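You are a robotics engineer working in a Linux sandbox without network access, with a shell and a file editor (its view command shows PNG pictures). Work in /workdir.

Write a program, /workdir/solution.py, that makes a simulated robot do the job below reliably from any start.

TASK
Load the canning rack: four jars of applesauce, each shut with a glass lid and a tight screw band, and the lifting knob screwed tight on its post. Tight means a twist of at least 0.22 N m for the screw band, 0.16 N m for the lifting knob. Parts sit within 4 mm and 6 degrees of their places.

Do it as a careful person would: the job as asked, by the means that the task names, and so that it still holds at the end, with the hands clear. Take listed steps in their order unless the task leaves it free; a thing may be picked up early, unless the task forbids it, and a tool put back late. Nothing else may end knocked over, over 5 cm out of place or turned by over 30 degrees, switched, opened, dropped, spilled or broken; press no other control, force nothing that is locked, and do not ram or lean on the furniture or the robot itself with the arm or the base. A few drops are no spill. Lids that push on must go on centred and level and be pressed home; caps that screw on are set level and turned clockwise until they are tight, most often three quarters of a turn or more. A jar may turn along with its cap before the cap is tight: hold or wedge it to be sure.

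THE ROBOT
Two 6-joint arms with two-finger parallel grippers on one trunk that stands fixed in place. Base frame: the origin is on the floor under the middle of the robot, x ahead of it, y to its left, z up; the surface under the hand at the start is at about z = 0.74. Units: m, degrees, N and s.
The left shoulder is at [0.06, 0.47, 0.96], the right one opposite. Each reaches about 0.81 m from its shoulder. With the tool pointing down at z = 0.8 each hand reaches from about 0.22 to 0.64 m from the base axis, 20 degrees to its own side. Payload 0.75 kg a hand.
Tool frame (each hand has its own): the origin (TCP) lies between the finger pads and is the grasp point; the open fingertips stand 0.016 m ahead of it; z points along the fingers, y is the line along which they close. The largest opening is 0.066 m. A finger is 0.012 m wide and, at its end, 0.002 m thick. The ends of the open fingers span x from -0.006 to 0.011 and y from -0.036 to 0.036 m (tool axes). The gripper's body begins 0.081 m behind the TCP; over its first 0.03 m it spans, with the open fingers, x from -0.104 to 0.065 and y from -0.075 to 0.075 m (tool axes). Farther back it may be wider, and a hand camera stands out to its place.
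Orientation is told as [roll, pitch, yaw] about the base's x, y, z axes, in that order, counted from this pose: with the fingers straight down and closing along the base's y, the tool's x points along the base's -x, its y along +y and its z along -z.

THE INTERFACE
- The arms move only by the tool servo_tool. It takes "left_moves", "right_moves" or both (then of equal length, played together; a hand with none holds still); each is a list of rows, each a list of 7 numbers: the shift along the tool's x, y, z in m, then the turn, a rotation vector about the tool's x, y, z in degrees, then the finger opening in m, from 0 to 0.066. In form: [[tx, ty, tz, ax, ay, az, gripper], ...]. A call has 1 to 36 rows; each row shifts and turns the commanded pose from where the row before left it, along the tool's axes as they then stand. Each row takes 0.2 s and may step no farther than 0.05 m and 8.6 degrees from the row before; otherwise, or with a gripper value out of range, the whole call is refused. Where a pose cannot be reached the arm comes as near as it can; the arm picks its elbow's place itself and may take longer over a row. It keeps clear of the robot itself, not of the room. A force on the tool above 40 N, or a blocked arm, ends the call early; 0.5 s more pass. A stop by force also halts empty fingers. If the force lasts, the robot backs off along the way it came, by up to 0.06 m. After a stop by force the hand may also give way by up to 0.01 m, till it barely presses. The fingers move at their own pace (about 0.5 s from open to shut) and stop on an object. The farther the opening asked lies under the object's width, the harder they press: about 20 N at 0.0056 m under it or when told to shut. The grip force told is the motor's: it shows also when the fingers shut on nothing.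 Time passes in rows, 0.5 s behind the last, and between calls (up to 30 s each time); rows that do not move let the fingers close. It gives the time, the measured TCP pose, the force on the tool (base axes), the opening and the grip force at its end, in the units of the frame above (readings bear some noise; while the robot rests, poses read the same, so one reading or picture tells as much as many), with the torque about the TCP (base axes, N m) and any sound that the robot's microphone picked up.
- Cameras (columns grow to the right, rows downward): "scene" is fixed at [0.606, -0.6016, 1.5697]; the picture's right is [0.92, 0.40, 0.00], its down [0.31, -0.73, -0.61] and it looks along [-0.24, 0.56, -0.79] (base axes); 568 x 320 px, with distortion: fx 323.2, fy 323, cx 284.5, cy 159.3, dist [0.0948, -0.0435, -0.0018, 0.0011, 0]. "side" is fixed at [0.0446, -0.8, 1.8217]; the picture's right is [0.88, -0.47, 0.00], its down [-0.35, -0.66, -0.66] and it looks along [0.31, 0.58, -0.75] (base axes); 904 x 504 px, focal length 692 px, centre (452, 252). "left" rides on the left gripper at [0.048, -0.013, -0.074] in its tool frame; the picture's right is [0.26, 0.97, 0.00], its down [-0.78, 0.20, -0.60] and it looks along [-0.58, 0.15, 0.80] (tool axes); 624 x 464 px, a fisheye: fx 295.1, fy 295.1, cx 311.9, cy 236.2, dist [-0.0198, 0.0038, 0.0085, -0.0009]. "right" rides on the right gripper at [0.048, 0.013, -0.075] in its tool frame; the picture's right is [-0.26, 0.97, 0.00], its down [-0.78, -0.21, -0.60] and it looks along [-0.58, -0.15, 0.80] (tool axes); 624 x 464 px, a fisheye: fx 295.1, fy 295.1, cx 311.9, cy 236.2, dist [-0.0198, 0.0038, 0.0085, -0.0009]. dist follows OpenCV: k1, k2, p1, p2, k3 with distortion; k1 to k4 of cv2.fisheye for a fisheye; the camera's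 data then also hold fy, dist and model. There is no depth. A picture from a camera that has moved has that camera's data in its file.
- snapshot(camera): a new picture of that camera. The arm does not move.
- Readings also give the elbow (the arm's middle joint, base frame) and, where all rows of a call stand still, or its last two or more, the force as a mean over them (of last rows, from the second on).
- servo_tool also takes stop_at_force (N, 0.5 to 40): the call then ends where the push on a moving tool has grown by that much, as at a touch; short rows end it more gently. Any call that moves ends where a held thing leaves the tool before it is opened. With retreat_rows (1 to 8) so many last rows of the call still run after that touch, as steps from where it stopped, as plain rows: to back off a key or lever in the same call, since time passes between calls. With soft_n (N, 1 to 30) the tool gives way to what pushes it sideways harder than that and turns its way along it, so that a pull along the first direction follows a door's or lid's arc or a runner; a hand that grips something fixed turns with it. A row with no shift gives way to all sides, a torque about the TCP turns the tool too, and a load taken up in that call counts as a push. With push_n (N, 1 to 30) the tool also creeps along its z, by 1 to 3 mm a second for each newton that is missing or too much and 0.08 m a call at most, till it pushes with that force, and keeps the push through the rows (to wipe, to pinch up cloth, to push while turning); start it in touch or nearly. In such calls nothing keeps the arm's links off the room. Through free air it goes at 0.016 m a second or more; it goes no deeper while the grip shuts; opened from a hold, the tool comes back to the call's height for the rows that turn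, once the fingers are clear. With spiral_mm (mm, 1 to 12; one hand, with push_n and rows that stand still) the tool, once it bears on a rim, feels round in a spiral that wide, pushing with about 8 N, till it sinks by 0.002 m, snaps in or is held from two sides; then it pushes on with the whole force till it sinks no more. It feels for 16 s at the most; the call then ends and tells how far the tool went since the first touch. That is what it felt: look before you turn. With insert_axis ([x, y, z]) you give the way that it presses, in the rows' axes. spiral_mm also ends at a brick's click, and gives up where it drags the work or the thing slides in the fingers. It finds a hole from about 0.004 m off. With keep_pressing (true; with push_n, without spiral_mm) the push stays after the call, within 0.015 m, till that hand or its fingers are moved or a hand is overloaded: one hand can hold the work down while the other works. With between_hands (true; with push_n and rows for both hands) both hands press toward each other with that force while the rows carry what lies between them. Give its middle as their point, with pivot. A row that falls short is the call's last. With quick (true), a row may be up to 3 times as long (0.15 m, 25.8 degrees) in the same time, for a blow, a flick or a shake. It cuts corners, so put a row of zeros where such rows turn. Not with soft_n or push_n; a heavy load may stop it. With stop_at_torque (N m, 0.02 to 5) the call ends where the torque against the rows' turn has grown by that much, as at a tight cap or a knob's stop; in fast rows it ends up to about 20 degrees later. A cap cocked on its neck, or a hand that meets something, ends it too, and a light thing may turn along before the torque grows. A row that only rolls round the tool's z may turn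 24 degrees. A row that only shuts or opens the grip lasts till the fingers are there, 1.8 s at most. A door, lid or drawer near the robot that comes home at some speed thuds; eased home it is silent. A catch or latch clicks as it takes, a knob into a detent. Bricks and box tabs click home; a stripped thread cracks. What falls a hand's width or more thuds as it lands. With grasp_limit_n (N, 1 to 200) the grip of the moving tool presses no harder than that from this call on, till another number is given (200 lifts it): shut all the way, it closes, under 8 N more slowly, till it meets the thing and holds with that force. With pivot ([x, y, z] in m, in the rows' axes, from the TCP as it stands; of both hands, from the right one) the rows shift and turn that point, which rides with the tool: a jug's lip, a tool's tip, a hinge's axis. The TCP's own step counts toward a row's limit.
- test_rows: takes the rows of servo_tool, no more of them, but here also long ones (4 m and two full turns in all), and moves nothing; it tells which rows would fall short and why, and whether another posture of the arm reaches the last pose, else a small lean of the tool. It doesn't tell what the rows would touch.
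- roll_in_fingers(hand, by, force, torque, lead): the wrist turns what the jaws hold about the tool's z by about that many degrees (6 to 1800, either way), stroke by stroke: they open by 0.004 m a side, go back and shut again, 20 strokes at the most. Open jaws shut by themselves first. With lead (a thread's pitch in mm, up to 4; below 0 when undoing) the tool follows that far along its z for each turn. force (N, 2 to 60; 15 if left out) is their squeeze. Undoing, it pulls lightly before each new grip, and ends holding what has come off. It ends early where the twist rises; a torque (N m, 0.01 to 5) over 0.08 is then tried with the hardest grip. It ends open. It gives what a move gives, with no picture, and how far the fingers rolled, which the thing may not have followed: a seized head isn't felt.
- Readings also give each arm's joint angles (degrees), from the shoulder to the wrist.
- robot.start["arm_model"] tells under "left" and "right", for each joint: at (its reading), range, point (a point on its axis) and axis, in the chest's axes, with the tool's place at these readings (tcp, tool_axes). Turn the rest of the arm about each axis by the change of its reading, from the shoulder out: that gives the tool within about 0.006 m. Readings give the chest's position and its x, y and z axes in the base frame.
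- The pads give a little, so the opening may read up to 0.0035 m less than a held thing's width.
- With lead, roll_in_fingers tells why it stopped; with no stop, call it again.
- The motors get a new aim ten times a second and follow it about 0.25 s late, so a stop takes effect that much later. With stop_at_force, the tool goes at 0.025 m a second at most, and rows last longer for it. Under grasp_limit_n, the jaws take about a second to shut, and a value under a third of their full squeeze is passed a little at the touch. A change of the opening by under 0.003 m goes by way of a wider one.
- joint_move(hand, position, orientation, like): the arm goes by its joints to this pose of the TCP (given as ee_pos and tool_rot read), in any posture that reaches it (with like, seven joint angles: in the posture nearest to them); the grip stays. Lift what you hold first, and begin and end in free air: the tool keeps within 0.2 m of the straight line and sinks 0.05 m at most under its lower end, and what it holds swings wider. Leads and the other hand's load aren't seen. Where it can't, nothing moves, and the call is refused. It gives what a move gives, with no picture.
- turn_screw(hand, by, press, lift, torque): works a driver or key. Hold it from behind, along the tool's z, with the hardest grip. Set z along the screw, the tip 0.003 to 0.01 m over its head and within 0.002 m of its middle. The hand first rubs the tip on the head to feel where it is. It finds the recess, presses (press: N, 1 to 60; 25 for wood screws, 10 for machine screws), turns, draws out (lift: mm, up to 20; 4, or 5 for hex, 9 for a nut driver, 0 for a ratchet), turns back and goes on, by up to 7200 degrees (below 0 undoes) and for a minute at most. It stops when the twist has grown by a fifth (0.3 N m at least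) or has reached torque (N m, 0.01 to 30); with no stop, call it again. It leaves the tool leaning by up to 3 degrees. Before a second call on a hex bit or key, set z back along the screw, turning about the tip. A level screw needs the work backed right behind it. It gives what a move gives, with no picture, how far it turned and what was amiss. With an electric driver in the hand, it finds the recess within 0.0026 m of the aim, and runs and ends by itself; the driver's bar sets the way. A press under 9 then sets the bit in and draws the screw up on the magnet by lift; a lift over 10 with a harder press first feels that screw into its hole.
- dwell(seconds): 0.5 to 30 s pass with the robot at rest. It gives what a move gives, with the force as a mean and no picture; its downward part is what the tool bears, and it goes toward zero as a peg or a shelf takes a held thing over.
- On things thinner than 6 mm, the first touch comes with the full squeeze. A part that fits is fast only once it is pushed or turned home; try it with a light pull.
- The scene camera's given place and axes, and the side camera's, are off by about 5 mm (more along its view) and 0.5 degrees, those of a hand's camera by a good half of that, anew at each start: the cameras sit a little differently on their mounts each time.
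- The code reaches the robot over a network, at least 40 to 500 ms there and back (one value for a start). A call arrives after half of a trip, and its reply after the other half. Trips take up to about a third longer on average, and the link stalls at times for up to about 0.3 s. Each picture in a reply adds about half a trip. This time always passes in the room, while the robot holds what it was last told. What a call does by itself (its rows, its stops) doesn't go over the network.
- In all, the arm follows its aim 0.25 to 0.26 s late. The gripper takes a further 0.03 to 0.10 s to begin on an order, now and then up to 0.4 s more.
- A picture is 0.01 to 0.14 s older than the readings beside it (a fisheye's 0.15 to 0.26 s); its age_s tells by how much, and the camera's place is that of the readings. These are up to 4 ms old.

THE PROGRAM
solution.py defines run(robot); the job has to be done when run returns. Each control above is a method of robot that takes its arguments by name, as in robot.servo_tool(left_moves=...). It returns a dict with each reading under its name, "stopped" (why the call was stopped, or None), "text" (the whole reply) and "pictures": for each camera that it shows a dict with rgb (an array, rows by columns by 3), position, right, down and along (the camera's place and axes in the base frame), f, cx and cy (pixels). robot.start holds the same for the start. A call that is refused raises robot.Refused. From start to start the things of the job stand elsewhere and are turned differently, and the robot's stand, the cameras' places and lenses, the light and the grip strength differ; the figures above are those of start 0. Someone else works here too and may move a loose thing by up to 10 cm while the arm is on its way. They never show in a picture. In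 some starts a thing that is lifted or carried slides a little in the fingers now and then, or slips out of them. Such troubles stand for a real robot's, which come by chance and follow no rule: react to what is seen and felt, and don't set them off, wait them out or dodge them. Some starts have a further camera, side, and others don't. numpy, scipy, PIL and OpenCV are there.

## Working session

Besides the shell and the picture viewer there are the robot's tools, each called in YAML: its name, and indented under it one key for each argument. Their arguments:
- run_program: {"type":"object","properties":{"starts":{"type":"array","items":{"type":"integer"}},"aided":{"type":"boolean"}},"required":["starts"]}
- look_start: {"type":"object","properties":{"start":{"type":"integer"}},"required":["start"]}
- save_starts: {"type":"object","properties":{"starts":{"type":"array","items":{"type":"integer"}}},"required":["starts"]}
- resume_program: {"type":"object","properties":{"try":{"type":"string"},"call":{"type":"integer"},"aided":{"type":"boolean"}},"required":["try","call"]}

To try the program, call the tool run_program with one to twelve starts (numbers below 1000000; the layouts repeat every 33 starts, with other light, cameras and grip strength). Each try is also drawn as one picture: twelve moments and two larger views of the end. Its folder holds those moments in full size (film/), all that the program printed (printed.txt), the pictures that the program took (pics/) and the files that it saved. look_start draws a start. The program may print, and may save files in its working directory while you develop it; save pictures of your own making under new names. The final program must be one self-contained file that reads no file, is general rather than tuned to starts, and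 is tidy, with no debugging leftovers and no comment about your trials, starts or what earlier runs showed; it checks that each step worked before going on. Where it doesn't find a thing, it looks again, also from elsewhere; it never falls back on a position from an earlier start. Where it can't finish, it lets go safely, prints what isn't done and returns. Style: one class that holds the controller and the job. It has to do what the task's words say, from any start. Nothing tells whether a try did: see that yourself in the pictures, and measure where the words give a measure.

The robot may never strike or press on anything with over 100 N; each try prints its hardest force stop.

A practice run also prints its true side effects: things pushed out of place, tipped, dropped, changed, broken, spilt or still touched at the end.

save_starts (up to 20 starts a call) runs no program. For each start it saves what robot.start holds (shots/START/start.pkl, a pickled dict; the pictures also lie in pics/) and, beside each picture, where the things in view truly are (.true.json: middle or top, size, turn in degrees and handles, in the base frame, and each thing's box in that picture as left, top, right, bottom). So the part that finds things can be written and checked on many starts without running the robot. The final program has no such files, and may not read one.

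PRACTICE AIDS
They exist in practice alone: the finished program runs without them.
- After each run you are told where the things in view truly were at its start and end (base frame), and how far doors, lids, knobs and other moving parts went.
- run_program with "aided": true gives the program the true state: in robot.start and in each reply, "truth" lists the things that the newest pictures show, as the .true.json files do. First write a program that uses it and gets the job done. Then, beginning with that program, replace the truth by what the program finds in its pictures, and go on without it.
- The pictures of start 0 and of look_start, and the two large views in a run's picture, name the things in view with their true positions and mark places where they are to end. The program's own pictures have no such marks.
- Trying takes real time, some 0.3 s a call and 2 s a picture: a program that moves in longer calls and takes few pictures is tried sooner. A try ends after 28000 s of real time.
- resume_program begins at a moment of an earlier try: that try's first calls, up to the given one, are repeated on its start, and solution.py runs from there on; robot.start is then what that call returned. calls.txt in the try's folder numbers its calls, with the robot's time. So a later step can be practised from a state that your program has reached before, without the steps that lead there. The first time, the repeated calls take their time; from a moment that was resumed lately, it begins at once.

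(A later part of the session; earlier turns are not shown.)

```bash
cd /workdir && wc -l src/*.py && cat build.sh && ls
```

```text
  168 src/a_geom.py
  361 src/b_vision.py
  865 src/c_job.py
 1394 total
cd /workdir; cat src/a_geom.py src/b_vision.py src/c_job.py > sol.py
if [ "$1" = final ]; then cp sol.py solution.py; else cat sol.py dev.py > solution.py; fi
python -c "import solution" && wc -l solution.py
an1.py
an2.py
build.sh
cal_f.py
cal_f2.py
cal_s.py
calv.py
common.py
data.py
det.pkl
dev.py
ed.py
ev.py
exp1.py
exp10.py
exp11.py
exp12.py
exp13.py
exp14.py
exp2.py
exp3.py
exp4.py
exp5.py
exp6.py
exp7.py
exp8.py
exp9.py
geo.py
kin.pkl
kin.py
kin2.py
kin3.py
lay.py
lib0.py
lib1.py
lib2.py
mapv.py
mont.py
obs.pkl
obs.py
osim.py
ov.py
pics
rp.py
rs.py
runs
shots
sol.py
solution.py
src
start0
t1.py
t10.py
t11.py
t12.py
t13.py
t14.py
t15.py
t16.py
t17.py
t18.py
t19.py
t2.py
t20.py
t3.py
t4.py
t5.py
t6.py
t7.py
t8.py
t9.py
tcal.py
tt.py
tv.py
v
vis.py
vp.py
vp2.py
zoom.py
```

```bash
cd /workdir && cat src/a_geom.py
```

```text
"""Shut four jars with lid and band, load them into the canning rack and screw on its knob.

The hand cameras find everything. The first round of pictures also calibrates both arms, so that
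every pose below is a true pose and not a motor reading. The job then runs as a loop that picks its
next step from what was last seen; a step that fails is left safely and planned again.
"""
from itertools import product
from types import SimpleNamespace as Record

import cv2
import numpy as np
from scipy.ndimage import map_coordinates
from scipy.optimize import least_squares
from scipy.spatial.transform import Rotation

X, Y, Z = np.eye(3)
TABLE = 0.74
# The front edge and the top of the platform that bears the arms.
PLATFORM = 0.175, 0.833
SIDE = {"left": 1, "right": -1}

# The arms. Joint angles are in degrees: waist, shoulder, elbow, forearm roll, wrist pitch and roll.
DOWN = np.diag([-1.0, 1.0, -1.0])
UPPER_ARM, FOREARM, HAND = 0.3059, 0.300, 0.1997
OPEN = 0.066
# An arm's error: six joint offsets, the shift of its base (mm) and two tilts of its camera.
ERROR_MEAN = np.array([0, -0.88, 0.49, 0, 0, 0, -1.3, 0, -1.5, 0, 0])
ERROR_MODES = np.diag([0.2, 0.3, 0.3, 2.5, 1.4, 2.5, 2.0, 1.6, 1.8, 0.2, 0.2])
ERROR_MODES[[0, 7, 6], [3, 3, 4]] = -0.82, -1.3, 3.8


def turn(vector):
    """Rotation matrices of rotation vectors given in degrees."""
    vector = np.asarray(vector, float)
    matrices = Rotation.from_rotvec(vector.reshape(-1, 3), degrees=True).as_matrix()
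    return matrices.reshape(vector.shape + (3,))


def about(axis, angle):
    return turn(np.multiply.outer(angle, axis))


def turn_of(matrix):
    return Rotation.from_matrix(matrix).as_rotvec(degrees=True)


def length(vector):
    return np.linalg.norm(vector, axis=-1)


def unit(vector):
    return vector / (length(vector)[..., None] + 1e-12)


def wrap(angle):
    return (angle + 180) % 360 - 180


def lean_of(axis):
    return np.degrees(np.arctan2(length(axis[:2]), axis[2]))


def leaning(axis):
    """The smallest rotation that takes the vertical to this axis."""
    return turn(unit(np.cross(Z, axis)) * lean_of(axis))


def shoulder(hand):
    return np.array([0.06, 0.47 * SIDE[hand], 0.9602])


def nearer_hand(point):
    return "left" if point[1] > 0 else "right"


def bearing(hand, point):
    offset = point - shoulder(hand)
    return np.degrees(np.arctan2(offset[..., 1], offset[..., 0]))


def pointing(yaw, tilt=0.0):
    """Tool axes with the fingers closing level, tilted forward from straight down."""
    return about(Z, yaw) @ about(-Y, tilt) @ DOWN


def forward(hand, q):
    """Tool position and axes at these joint angles."""
    waist = about(Z, q[..., 0])
    upper = waist @ about(Y, q[..., 1] - 90)
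    fore = upper @ about(Y, q[..., 2])
    wrist = fore @ about(X, q[..., 3]) @ about(Y, q[..., 4]) @ about(X, q[..., 5])
    position = shoulder(hand) + UPPER_ARM * upper[..., 0] + FOREARM * fore[..., 0] + HAND * wrist[..., 0]
    return position, wrist[..., ::-1] * [-1, 1, 1]


def inverse(hand, position, axes, bend=1):
    """Joint angles for a tool pose, with the wrist bent down (bend 1) or up (bend -1)."""
    arm = position - HAND * axes[..., 2] - shoulder(hand)
    span = length(arm)
    elbow = np.arccos(np.clip((span**2 - UPPER_ARM**2 - FOREARM**2) / (2 * UPPER_ARM * FOREARM), -1, 1))
    rise = np.arcsin(arm[..., 2] / span) + np.arctan2(FOREARM * np.sin(elbow), UPPER_ARM + FOREARM * np.cos(elbow))
    waist = np.arctan2(arm[..., 1], arm[..., 0])
    fore = about(Z, np.degrees(waist)) @ about(Y, np.degrees(elbow - rise))
    m = fore.swapaxes(-1, -2) @ (axes[..., ::-1] * [1, 1, -1])
    wrist = (np.arctan2(bend * m[..., 1, 0], -bend * m[..., 2, 0]),
             bend * np.arccos(np.clip(m[..., 0, 0], -1, 1)),
             np.arctan2(bend * m[..., 0, 1], bend * m[..., 0, 2]))
    return np.degrees(np.stack([waist, np.pi / 2 - rise, elbow, *wrist], -1))


def reachable(q):
    """Whether a posture keeps well off the joints' limits and the wrist's singularity."""
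    return ((q > [-120, -30, 21, -70, 12, -150]) & (q < [120, 79.5, 140, 70, 120, 150])).all(-1)


def tipped(hand, position, axes, angle):
    """These axes, tilted further away from the shoulder."""
    return about(about(Z, bearing(hand, position)) @ -Y, angle) @ axes


def within_reach(hand, position, axes):
    """These axes, tipped as far as the arm needs to get there."""
    options = tipped(hand, position, axes, np.arange(70))
    return options[np.argmax(inverse(hand, position, options)[:, 2] > 20)]


def levers(q):
    """How far the upper arm, the forearm and the hand stand out against gravity."""
    return np.sin(np.radians(np.cumsum(q[..., [1, 2, 4]], -1)))


def joint_error(q, error):
    """True joint angles less the read ones: fixed offsets and the links' sag."""
    sag = np.array([[0, 0.40, 0, 0, 0, 0], [0, 0.20, -0.26, 0, 0, 0], [0, 0.07, -0.09, 0, 0.2, 0]])
    return error[:6] + levers(q) @ sag


def true_pose(hand, q, error):
    position, axes = forward(hand, q + joint_error(q, error))
    return position + error[6:9] / 1000, axes


def friction_band(q):
    """Middle and half width of the band within which the joints trail their command."""
    load = levers(q) @ [0.55 * UPPER_ARM, 0.3 * FOREARM, 0.1 * HAND]
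    low = np.array([-0.18, 2 * load, -0.1, -0.17, -0.28, -0.18])
    high = np.array([0.18, 0.8 + 9 * load, 0.95, 0.17, 0.28, 0.18])
    return (high + low) / 2, (high - low) / 2


def hand_points(opening):
    """Points on the fingers and on the gripper's body, in the tool frame."""
    points = []
    for back in np.arange(0, 0.09, 0.0125):
        outer = opening / 2 + min(0.002 + 0.48 * back, 0.042)
        points += [(x, side * y, 0.016 - back) for x in (-0.006 - 0.25 * back, 0.011 + 0.17 * back)
                   for y in (opening / 2, outer) for side in (1, -1)]
    for z in (-0.081, -0.111):
        points += [(x, y, z) for x in (-0.035, 0, 0.035) for y in np.linspace(-0.075, 0.075, 7)]
        points += [(x, y, z) for x in (-0.104, -0.082, -0.06, 0.05, 0.065) for y in (-0.027, 0, 0.027)]
    points += product((-0.035, 0.035), (-0.03, 0, 0.03), (-0.14, -0.17, -0.2, -0.23))
    return np.array(points + [(0.053, y, -0.07) for y in (-0.018, 0.018)])


def placed(points, position, axes):
    """Points of a frame, for each of its poses."""
    return points @ axes.swapaxes(-1, -2) + position[..., None, :]
```

```bash
cd /workdir && cat src/b_vision.py
```

```text
def ring(radius, z, at=(0, 0), lobes=0.0, count=64):
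    angle = np.arange(count) * 2 * np.pi / count
    radius = radius + lobes * np.cos(8 * angle)
    return np.stack([at[0] + radius * np.cos(angle), at[1] + radius * np.sin(angle), np.full(count, z)], -1)


def hull(shade, sign, *rings, rim=None):
    """The outline round some rings, inside which a shade of the picture is higher (1), lower (-1) or either (0).

    A ring at the bottom of a recess is bounded, on the camera's side, by the recess's rim.
    """
    return Record(points=np.vstack(rings), shade=shade, sign=sign, closed=True, rim=rim)


def lid_outlines(z):
    return [hull("red", -1, ring(0.01894, z + 0.0067)), hull("red", 0, ring(0.0241, z + 0.0046), ring(0.0231, z + 0.0132))]


def finger_outlines(opening):
    corners = np.array([[13.86, 10.8, -10], [9.58, -1.01, 13.16], [0.18, -1.28, 12.57], [-12.8, 2.21, -25]]) / 1000
    return [Record(points=(corners + Y * opening / 2) * [1, side, 1], shade="dark", sign=-side, closed=False,
                   rim=None) for side in (1, -1)]


# How a round feature looks from above: rings (shade, from, to, weight) that find it in a picture, circles
# (shade, radius, least, most) whose shades confirm it, and the share of its outline that has to fit.
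SAUCE = Record(score=0.5,
               rings=[("orange", 0, 0.017, 0.5), ("sauce", 0, 0.017, 0.5), ("sauce", 0.022, 0.028, -0.7)],
               circles=[("orange", 0.005, 0.3, 1), ("orange", 0.013, 0.5, 1), ("sauce", 0.012, 0.2, 1)])
GASKET = Record(score=0.7,
                rings=[("red", 0.0195, 0.0235, 1.5), ("red", 0, 0.016, -1.5), ("orange", 0, 0.022, -1)],
                circles=[("red", 0.008, -0.7, 0.15), ("red", 0.0165, -0.7, 0.2), ("orange", 0.0212, 0, 0.3),
                         ("dark", 0.01, 0, 0.6)])
BRASS = Record(score=0.75,
               rings=[("orange", 0.021, 0.026, 1), ("orange", 0, 0.012, -0.6), ("orange", 0.032, 0.037, -0.4)],
               circles=[("orange", 0.0235, 0.7, 1)])
BLACK = Record(score=0.76,
               rings=[("dark", 0, 0.014, 1), ("dark", 0.022, 0.028, -1)],
               circles=[("dark", 0.005, 0.4, 1), ("dark", 0.012, 0.4, 1), ("orange", 0.019, 0, 0.3)])

FILLING = ring(0.0236, 0.004), ring(0.025, 0.01), ring(0.025, 0.0496)
BAND = np.vstack([ring(0.02774, -0.0005), ring(0.02774, 0.0176), ring(0.0267, 0.021)])
BAND_HOLE = hull("orange", -1, ring(0.0198, 0.079))
SHUT_JAR = hull("orange", 1, *FILLING, BAND + Z * 0.06)

# The parts, with heights counted from each one's foot. A jar is "lidded" once it bears a lid, "banded" once it
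# bears a band too and "shut" once that is tight. mark: the height of its round feature; shape: its outlines;
# hold: where the pads take it; depth: how far below that the fingertips may go; width: what the grip then reads.
PARTS = {
    "jar": Record(radius=0.028, height=0.068, mark=0.058, hold=0.040, depth=0.012, width=0.055, look=SAUCE,
                  shape=[hull("orange", 1, ring(0.0223, 0.0533), rim=ring(0.0223, 0.0627)),
                         hull("orange", 1, *FILLING, ring(0.0201, 0.058))]),
    "lidded": Record(radius=0.028, height=0.0755, mark=0.0692, hold=0.040, depth=0.012, width=0.055, look=GASKET,
                     shape=lid_outlines(0.0625)),
    "banded": Record(radius=0.0285, height=0.0795, mark=0.0795, hold=0.040, depth=0.012, width=0.055, look=BRASS,
                     shape=[BAND_HOLE]),
    "shut": Record(radius=0.0285, height=0.0795, mark=0.0795, hold=0.070, depth=0.011, width=0.055, look=BRASS,
                   shape=[BAND_HOLE, SHUT_JAR]),
    "lid": Record(radius=0.024, height=0.013, mark=0.0067, hold=0.010, depth=0.008, width=0.047, look=GASKET,
                  shape=lid_outlines(0)),
    "band": Record(radius=0.0285, height=0.021, mark=0.021, hold=0.012, depth=0.009, width=0.055, look=BRASS,
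                   shape=[hull("orange", 1, BAND)]),
    "knob": Record(radius=0.018, height=0.0346, mark=0.03, hold=0.028, depth=0.012, width=0.034, look=BLACK,
                   shape=[hull("dark", 1, *(ring(0.01646, z, lobes=0.00128) for z in (0.023, 0.0346)))]),
}
JARS = ("jar", "lidded", "banded", "shut")
LOOSE = ("jar", "lid", "band", "knob")

RACK_RADIUS, PLATE, WELL_RIM, POST_TOP = 0.104, 0.005, 0.023, 0.117
WELLS = about(Z, np.arange(4) * 90) @ [0.0467, 0.0467, 0]
HOLES = np.vstack([WELLS, *(about(Z, np.arange(4) * 90) @ [r, 0, 0] for r in (0.040, 0.075))])
RACK_SHAPE = [hull("grey", 1, ring(0.1035, 0, count=128), ring(0.1035, PLATE, count=128)),
              *(hull("grey", -1, ring(0.005, PLATE / 2, at, count=16)) for at in HOLES)]

# The map of the table top.
CELL = 0.0025
CELLS = np.stack(np.meshgrid(np.arange(0.15, 0.9, CELL), np.arange(-0.6, 0.6, CELL), [TABLE], indexing="ij"), -1)[:, :, 0]


def colours(rgb):
    """Red and blue against green, and green itself, all as logarithms."""
    log = np.log(cv2.GaussianBlur(np.asarray(rgb, np.float32), (0, 0), 0.8) + 6)
    return log[..., 0] - log[..., 1], log[..., 2] - log[..., 1], log[..., 1]


def table_colour(rgbs):
    """The commonest greenish colour in these pictures."""
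    red, blue, light = (np.ravel(layer) for layer in zip(*map(colours, rgbs)))
    green = (light > np.log(55)) & (light < np.log(245)) & (red + blue < -0.1) & (red < 0.15)
    counts, reds, blues = np.histogram2d(red[green], blue[green], bins=80, range=((-0.55, 0.25), (-0.55, 0.25)))
    i, j = np.unravel_index(cv2.GaussianBlur(counts, (0, 0), 2).argmax(), counts.shape)
    green &= np.hypot(red - reds[i] - 0.005, blue - blues[j] - 0.005) < 0.05
    return [np.median(layer[green]) for layer in (red, blue, light)]


def shades(rgb, table):
    """Maps of how each pixel differs from the table top."""
    red, blue, light = (layer - level for layer, level in zip(colours(rgb), table))
    for _ in range(2):
        bare = (np.hypot(red + blue, 0.5 * (red - blue)) < 0.1) & (light > -1.0)
        if bare.sum() > 5000:
            red, blue, light = (layer - np.median(layer[bare]) for layer in (red, blue, light))
    return dict(orange=np.clip((red - blue - 0.15) / 0.55, 0, 1), red=np.clip(red / 0.25, -1, 1),
                sauce=np.clip(0.25 - (red + blue) / 0.35, 0, 1), grey=np.clip((red + blue) / 0.25, 0, 1),
                dark=np.clip((-light - 0.35) / 0.75, 0, 1), bare=bare.astype(np.float32),
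                pale=(bare | ((light > -0.15) & (red + blue > 0) & (abs(red - blue) < 0.3))).astype(np.float32))


def project(view, points):
    """Pixels of points in a fisheye picture."""
    ray = (points - view.eye) @ view.axes
    aside = length(ray[..., :2]) + 1e-12
    angle = np.arctan2(aside, ray[..., 2])
    scale = angle * np.polyval([*view.dist[::-1], 1], angle**2) / aside
    return ray[..., :2] * scale[..., None] * view.focal + view.centre


def sample(image, pixels):
    return map_coordinates(image, [pixels[..., 1], pixels[..., 0]], order=1)


def hide(view, points):
    """Mark what lies inside the outline round these points as hidden."""
    outline = cv2.convexHull(project(view, points).round().astype(np.int32))
    cv2.fillPoly(view.clear, [outline], 0)


def hide_fingers(view, opening):
    """Mark the fingers as hidden in a view that is given in the tool frame."""
    for finger in finger_outlines(opening):
        corners = project(view, finger.points)
        outer, inner = 9 * corners[0] - 8 * corners[1], 9 * corners[3] - 8 * corners[2]
        outline = [np.vstack([outer, corners, inner, [outer[0], inner[1]]]).round().astype(np.int32)]
        cv2.fillPoly(view.clear, outline, 0)
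        cv2.polylines(view.clear, outline, True, 0, 9)


def envelope(thing, margin=0.0):
    part = PARTS[thing.kind]
    rings = [ring(part.radius + margin, z, count=16) for z in (0, part.height)]
    return placed(np.vstack(rings), thing.at, thing.axes)


def from_above(view, height, *images):
    """Images of a view, redrawn on the table's map as if all they show lay at this height."""
    coarse = project(view, CELLS[1::3, 1::3] + Z * height).astype(np.float32)
    pixels = cv2.resize(coarse, (0, 0), fx=3, fy=3)
    return [cv2.remap(image, pixels, None, cv2.INTER_LINEAR) for image in images]


def ring_mean(image, inner, outer):
    size = int(outer / CELL)
    radius = np.hypot(*np.mgrid[-size:size + 1, -size:size + 1]) * CELL
    kernel = ((radius >= inner) & (radius <= outer)).astype(np.float32)
    return cv2.filter2D(image, -1, kernel / kernel.sum(), borderType=cv2.BORDER_CONSTANT)


def on_map(image, points):
    return sample(image.astype(np.float32), (points - CELLS[0, 0])[..., 1::-1] / CELL)


def find_edges(view, outline, at, axes, reach):
    """Points along an outline, with the normal, the offset and the strength of the nearest edge."""
    points = outline.points @ axes.T + at
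    if outline.rim is not None:
        near = (outline.points * [1, 1, 0]) @ axes.T @ (view.eye - at) > 0
        points[near] = outline.rim[near] @ axes.T + at
    pixels = project(view, points)
    if outline.closed:
        order = cv2.convexHull(pixels.astype(np.float32), returnPoints=False)[:, 0]
        order = np.append(order, order[0])
        points, pixels = points[order], pixels[order]
    run = np.append(0, np.cumsum(length(np.diff(pixels, axis=0))))
    count = int(np.clip(run[-1] / 4, 10, 90))
    where = np.interp((np.arange(count) + 0.5) / count * run[-1], run, np.arange(len(run)))
    chord = np.diff(points, axis=0)[where.astype(int)]
    points = points[where.astype(int)] + chord * (where % 1)[:, None]
    pixels = project(view, points)
    normal = unit(project(view, points + 1e-4 * unit(chord)) - pixels)[:, ::-1] * [1, -1]

    steps = np.arange(-reach - 1, reach + 1.1, 0.5)
    lines = pixels[:, None] + steps[:, None] * normal[:, None]
    profile = sample(view.shades[outline.shade], lines)
    drop = (profile[:, :-4] - profile[:, 4:]) * (sample(view.clear, lines[:, 2:-2]) > 0.99)
    drop = outline.sign * drop if outline.sign else abs(drop)
    steps = steps[2:-2]
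    best = np.argmax(drop * np.exp(-0.5 * (steps / reach) ** 2), 1)
    top = drop[np.arange(count), best]
    peak = np.clip(drop - top[:, None] / 2, 0, None) * (abs(steps - steps[best, None]) <= 2.5) + 1e-9
    seen = sample(view.clear, pixels) > 0.99
    slope = np.stack([((project(view, points + 1e-5 * axis) - pixels) * normal).sum(1) for axis in (X, Y, Z)], 1)
    return points, slope * 1e5, peak @ steps / peak.sum(1), np.clip((top - 0.06) / 0.14, 0, 1) * seen, seen


def trace(views, shape, at, axes, shift, tilt, spin=1e-3, pivot=0.0, reaches=(6, 4, 3, 3)):
    """Fit a shape's pose to the edges in some views, from a guess that is off by about so much (m, degrees).

    It turns about the point at the height pivot. The score is the share of the outline in view that fits.
    """
    spread = np.append(np.broadcast_to(shift, 3), np.radians([tilt, tilt, spin]))
    change, middle, posed, foot = np.zeros(6), at + pivot * axes[:, 2], axes, at
    for reach in reaches:
        edges = [find_edges(view, outline, foot, posed, reach) for view in views for outline in shape]
        points, slope, offset, strength, seen = map(np.concatenate, zip(*edges))
        slope = np.hstack([slope, np.cross(points - middle - change[:3], slope)])
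        step = np.zeros(6)
        for tolerance in (1, 0.5, 0.3, 0.25):
            weight = strength / (1 + ((offset - slope @ step) / (tolerance * reach)) ** 2) ** 2 * 4 / reach**2
            step = np.linalg.solve(slope.T @ (slope * weight[:, None]) + np.diag(spread**-2),
                                   slope.T @ (weight * offset) - change / spread**2)
        change = change + step
        posed = turn(np.degrees(change[3:])) @ axes
        foot = middle + change[:3] - pivot * posed[:, 2]
    fitting = strength * (abs(offset - slope @ step) < 1 + 0.0005 * length(slope[:, :3]))
    return Record(at=foot, axes=posed, score=fitting.sum() / max(seen.sum(), 1), seen=seen.mean())


def trace_part(view, kind, at, axes, shift, tilt, wide=()):
    part = PARTS[kind]
    spins, spin = ((0, 15, 30), 12) if kind == "knob" else ((0,), 1e-3)
    shape = part.shape[:1] if part.look is GASKET and length(view.eye - at) > 0.25 else part.shape
    fits = [trace([view], shape, at, axes @ about(Z, angle), shift, tilt, spin, part.mark, (*wide, 8, 5, 3, 3))
            for angle in spins]
    return max(fits, key=lambda fit: fit.score)


def shade_round(view, shade, points):
    """The shade at those of these points that nothing in the hand hides."""
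    pixels = project(view, points)
    return sample(view.shades[shade], pixels[sample(view.clear, pixels) > 0.99])


def looks_like(view, kind, fit):
    """Whether a fit is good and shows the part's own shades, and for a jar the sauce behind its near wall."""
    part = PARTS[kind]
    checks = [(shade, ring(radius, part.mark) @ fit.axes.T, *limits) for shade, radius, *limits in part.look.circles]
    if kind in JARS and lean_of(view.eye - fit.at - Z * part.mark) > 25:
        wall = 0.025 * unit((view.eye - fit.at) * [1, 1, 0])
        checks.append(("orange", wall + np.outer(np.linspace(0.025, 0.04, 6), Z), 0.15, 1))
    for shade, points, least, most in checks:
        values = shade_round(view, shade, fit.at + points)
        if ((values >= least) & (values <= most)).sum() < 0.75 * len(values):
            return False
    return fit.score > part.look.score and fit.seen > 0.7


def detect(view, slack=0.0, kinds=("jar", "lidded", "banded", "lid", "band", "knob")):
    """The parts that stand on the table, on the lid board or in the rack; slack allows for a poor calibration."""
    found = []
    for kind in kinds:
        part = PARTS[kind]
        names = {name for name, *_ in part.look.rings}
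        clear, *layers = from_above(view, part.mark + 0.003, view.clear, *(view.shades[name] for name in names))
        layers = dict(zip(names, layers))
        match = sum(weight * ring_mean(layers[name], inner, outer) for name, inner, outer, weight in part.look.rings)
        match *= (unit(view.eye - CELLS - Z * part.mark)[..., 2] > 0.5) & (ring_mean(clear, 0, 0.022) > 0.7)
        raised = 0.009 if kind in ("lid", "banded") else 0.0
        tilt = 15 if part.look is GASKET else 1 + 100 * slack
        for cell in CELLS[(match == cv2.dilate(match, np.ones((15, 15)))) & (match > 0.4)]:
            fit = trace_part(view, kind, cell + Z * raised / 2, np.eye(3), (0.01, 0.01, 0.001 + slack + raised / 3), tilt / 3)
            mark = fit.at + fit.axes[:, 2] * part.mark
            ray, height = mark - view.eye, mark[2] - part.mark - TABLE
            excess = height - np.clip(height, 0, raised)
            if fit.score < 0.2 or abs(excess) > 0.004 + 0.03 * length(ray) + slack:
                continue
            shift = 0.005, 0.005, 0.0005 + slack + raised / 9
            fit = trace_part(view, kind, fit.at - ray * excess / ray[2], fit.axes, shift, tilt)
            around = shade_round(view, "bare", ring(0.052, TABLE, fit.at))
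            if looks_like(view, kind, fit) and (kind == "banded" or around.sum() > 0.2 * len(around)):
                mark = fit.at + fit.axes[:, 2] * part.mark
                axes = leaning(fit.axes[:, 2]) if kind == "lid" else np.eye(3)
                found.append(Record(kind=kind, at=mark - axes[:, 2] * part.mark, axes=axes, range=length(ray),
                                    lean=lean_of(fit.axes[:, 2]), view=view, sightings=1))
    return found


def disc(at, radius):
    return length((CELLS - at)[..., :2]) < radius


def find_obstacles(views, ground, explained):
    """Upright cylinders (x, y, radius, top) that hold the things on the table which are no part of the job."""
    wide = ring_mean(np.float32(ground), 0, 0.012) > 0.9
    unexplained = np.maximum.accumulate(wide) & ~explained
    table = cv2.morphologyEx(np.uint8(wide), cv2.MORPH_CLOSE, np.ones((35, 35)))
    tops = np.zeros(ground.shape, np.float32)
    floors = [cv2.erode(view.shades["pale"], np.ones((4, 4))) * view.clear for view in views]
    # A place is solid if no picture shows the table through it, though several ought to.
    for height in np.arange(0.025, 0.15, 0.015):
        looks = through = 0
        for view, floor in zip(views, floors):
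            clear, pale = from_above(view, height, view.clear, floor)
            behind = view.eye + (CELLS - view.eye) / (1 - height / (view.eye[2] - TABLE))
            looks, through = looks + clear * on_map(table, behind), through + pale
        solid = ring_mean(np.float32((looks > 1.5) & (through < 0.5)), 0, 0.006) > 0.95
        tops[solid & unexplained] = height + 0.01
    # A broad patch is taken for a sheet that leans back from its front edge.
    covered = np.uint8(unexplained & (ring_mean(np.float32(ground), 0, 0.012) < 0.6))
    sheets = cv2.morphologyEx(covered, cv2.MORPH_OPEN, np.ones((37, 37)))
    slopes = np.minimum(sheets * np.cumsum(sheets, 0) * 1.5 * CELL + sheets * 0.015, 0.22)
    solids = []
    for heights, step, radius in ((tops * (sheets == 0), 3, 0.012), (slopes, 8, 0.018)):
        cells, heights = CELLS[::step, ::step], heights[::step, ::step]
        solids += [(x, y, radius, z + top) for (x, y, z), top in zip(cells[heights > 0], heights[heights > 0])]
    return solids


def find_rack(views):
    """The rack's pose: the round patch that hides the table, turned so that its holes fit."""
    layers = np.array([from_above(view, PLATE / 2, view.clear, view.shades["bare"] * view.clear) for view in views])
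    looks, bare = layers.sum(0)
    bare = (bare + 0.0005) / (looks + 0.001)
    match = ring_mean(bare, 0.108, 0.122) - 1.5 * ring_mean(bare, 0.05, 0.1)
    middle = CELLS.reshape(-1, 3)[match.argmax()]
    shifts = np.stack(np.meshgrid(*[np.arange(-4, 5) * CELL] * 2, [0]), -1).reshape(-1, 3)
    yaws = np.arange(-45, 45, 2)
    holes = HOLES @ about(Z, yaws).swapaxes(1, 2) + middle + shifts[:, None, None]
    match = on_map(ring_mean(bare, 0, 0.004) - ring_mean(bare, 0.007, 0.011), holes).sum(2)
    shift, yaw = np.unravel_index(match.argmax(), match.shape)
    return trace(views, RACK_SHAPE, middle + shifts[shift], about(Z, yaws[yaw]), (0.005, 0.005, 0.001), 0.1, 4)


def calibrate(sightings):
    """Both arms' errors: those with which the sightings of each part agree best."""
    places, records = [], []
    for found in sorted(sightings, key=lambda found: found.range):
        view, mark = found.view, found.at + found.axes[:, 2] * PARTS[found.kind].mark
        same = [i for i, (kind, at) in enumerate(places) if kind == found.kind and length((at - mark)[:2]) < 0.04]
        if not same:
            places.append((found.kind, np.append(mark[:2], TABLE + PARTS[found.kind].mark)))
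        position, axes = view.tool
        records.append((view.hand, view.q, (view.eye - position) @ axes, (mark - position) @ axes,
                        same[0] if same else len(places) - 1))
    hands, qs, eyes, features, numbers = map(np.array, zip(*records))
    kinds, places = map(np.array, zip(*places))
    size = len(ERROR_MEAN)

    def split(values):
        errors = {hand: ERROR_MEAN + ERROR_MODES @ values[i * size:(i + 1) * size] for i, hand in enumerate(SIDE)}
        return errors, values[2 * size:].reshape(-1, 3)

    def residuals(values):
        errors, shifts = split(values)
        result = [values[:2 * size], shifts[:, 2] / np.where(kinds == "lid", 5, 0.4)]
        for hand, error in errors.items():
            own = hands == hand
            position, axes = true_pose(hand, qs[own], error)
            expected = (places + shifts / 1000)[numbers[own]] - position
            miss = np.einsum("ni,nij->nj", expected, axes @ turn([*error[9:], 0])) - features[own]
            ray = features[own] - eyes[own]
            along = unit(ray) * (miss * unit(ray)).sum(1)[:, None]
            miss = (miss - 0.85 * along) / (0.0002 + 0.002 * length(ray))[:, None]
            result.append(miss / (1 + (length(miss)[:, None] / outlier) ** 2) ** 0.35)
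        return np.concatenate([np.ravel(part) for part in result])

    values = np.zeros(2 * size + places.size)
    for outlier in (20, 2):
        values = least_squares(residuals, values, max_nfev=15).x
    return split(values)[0]
```

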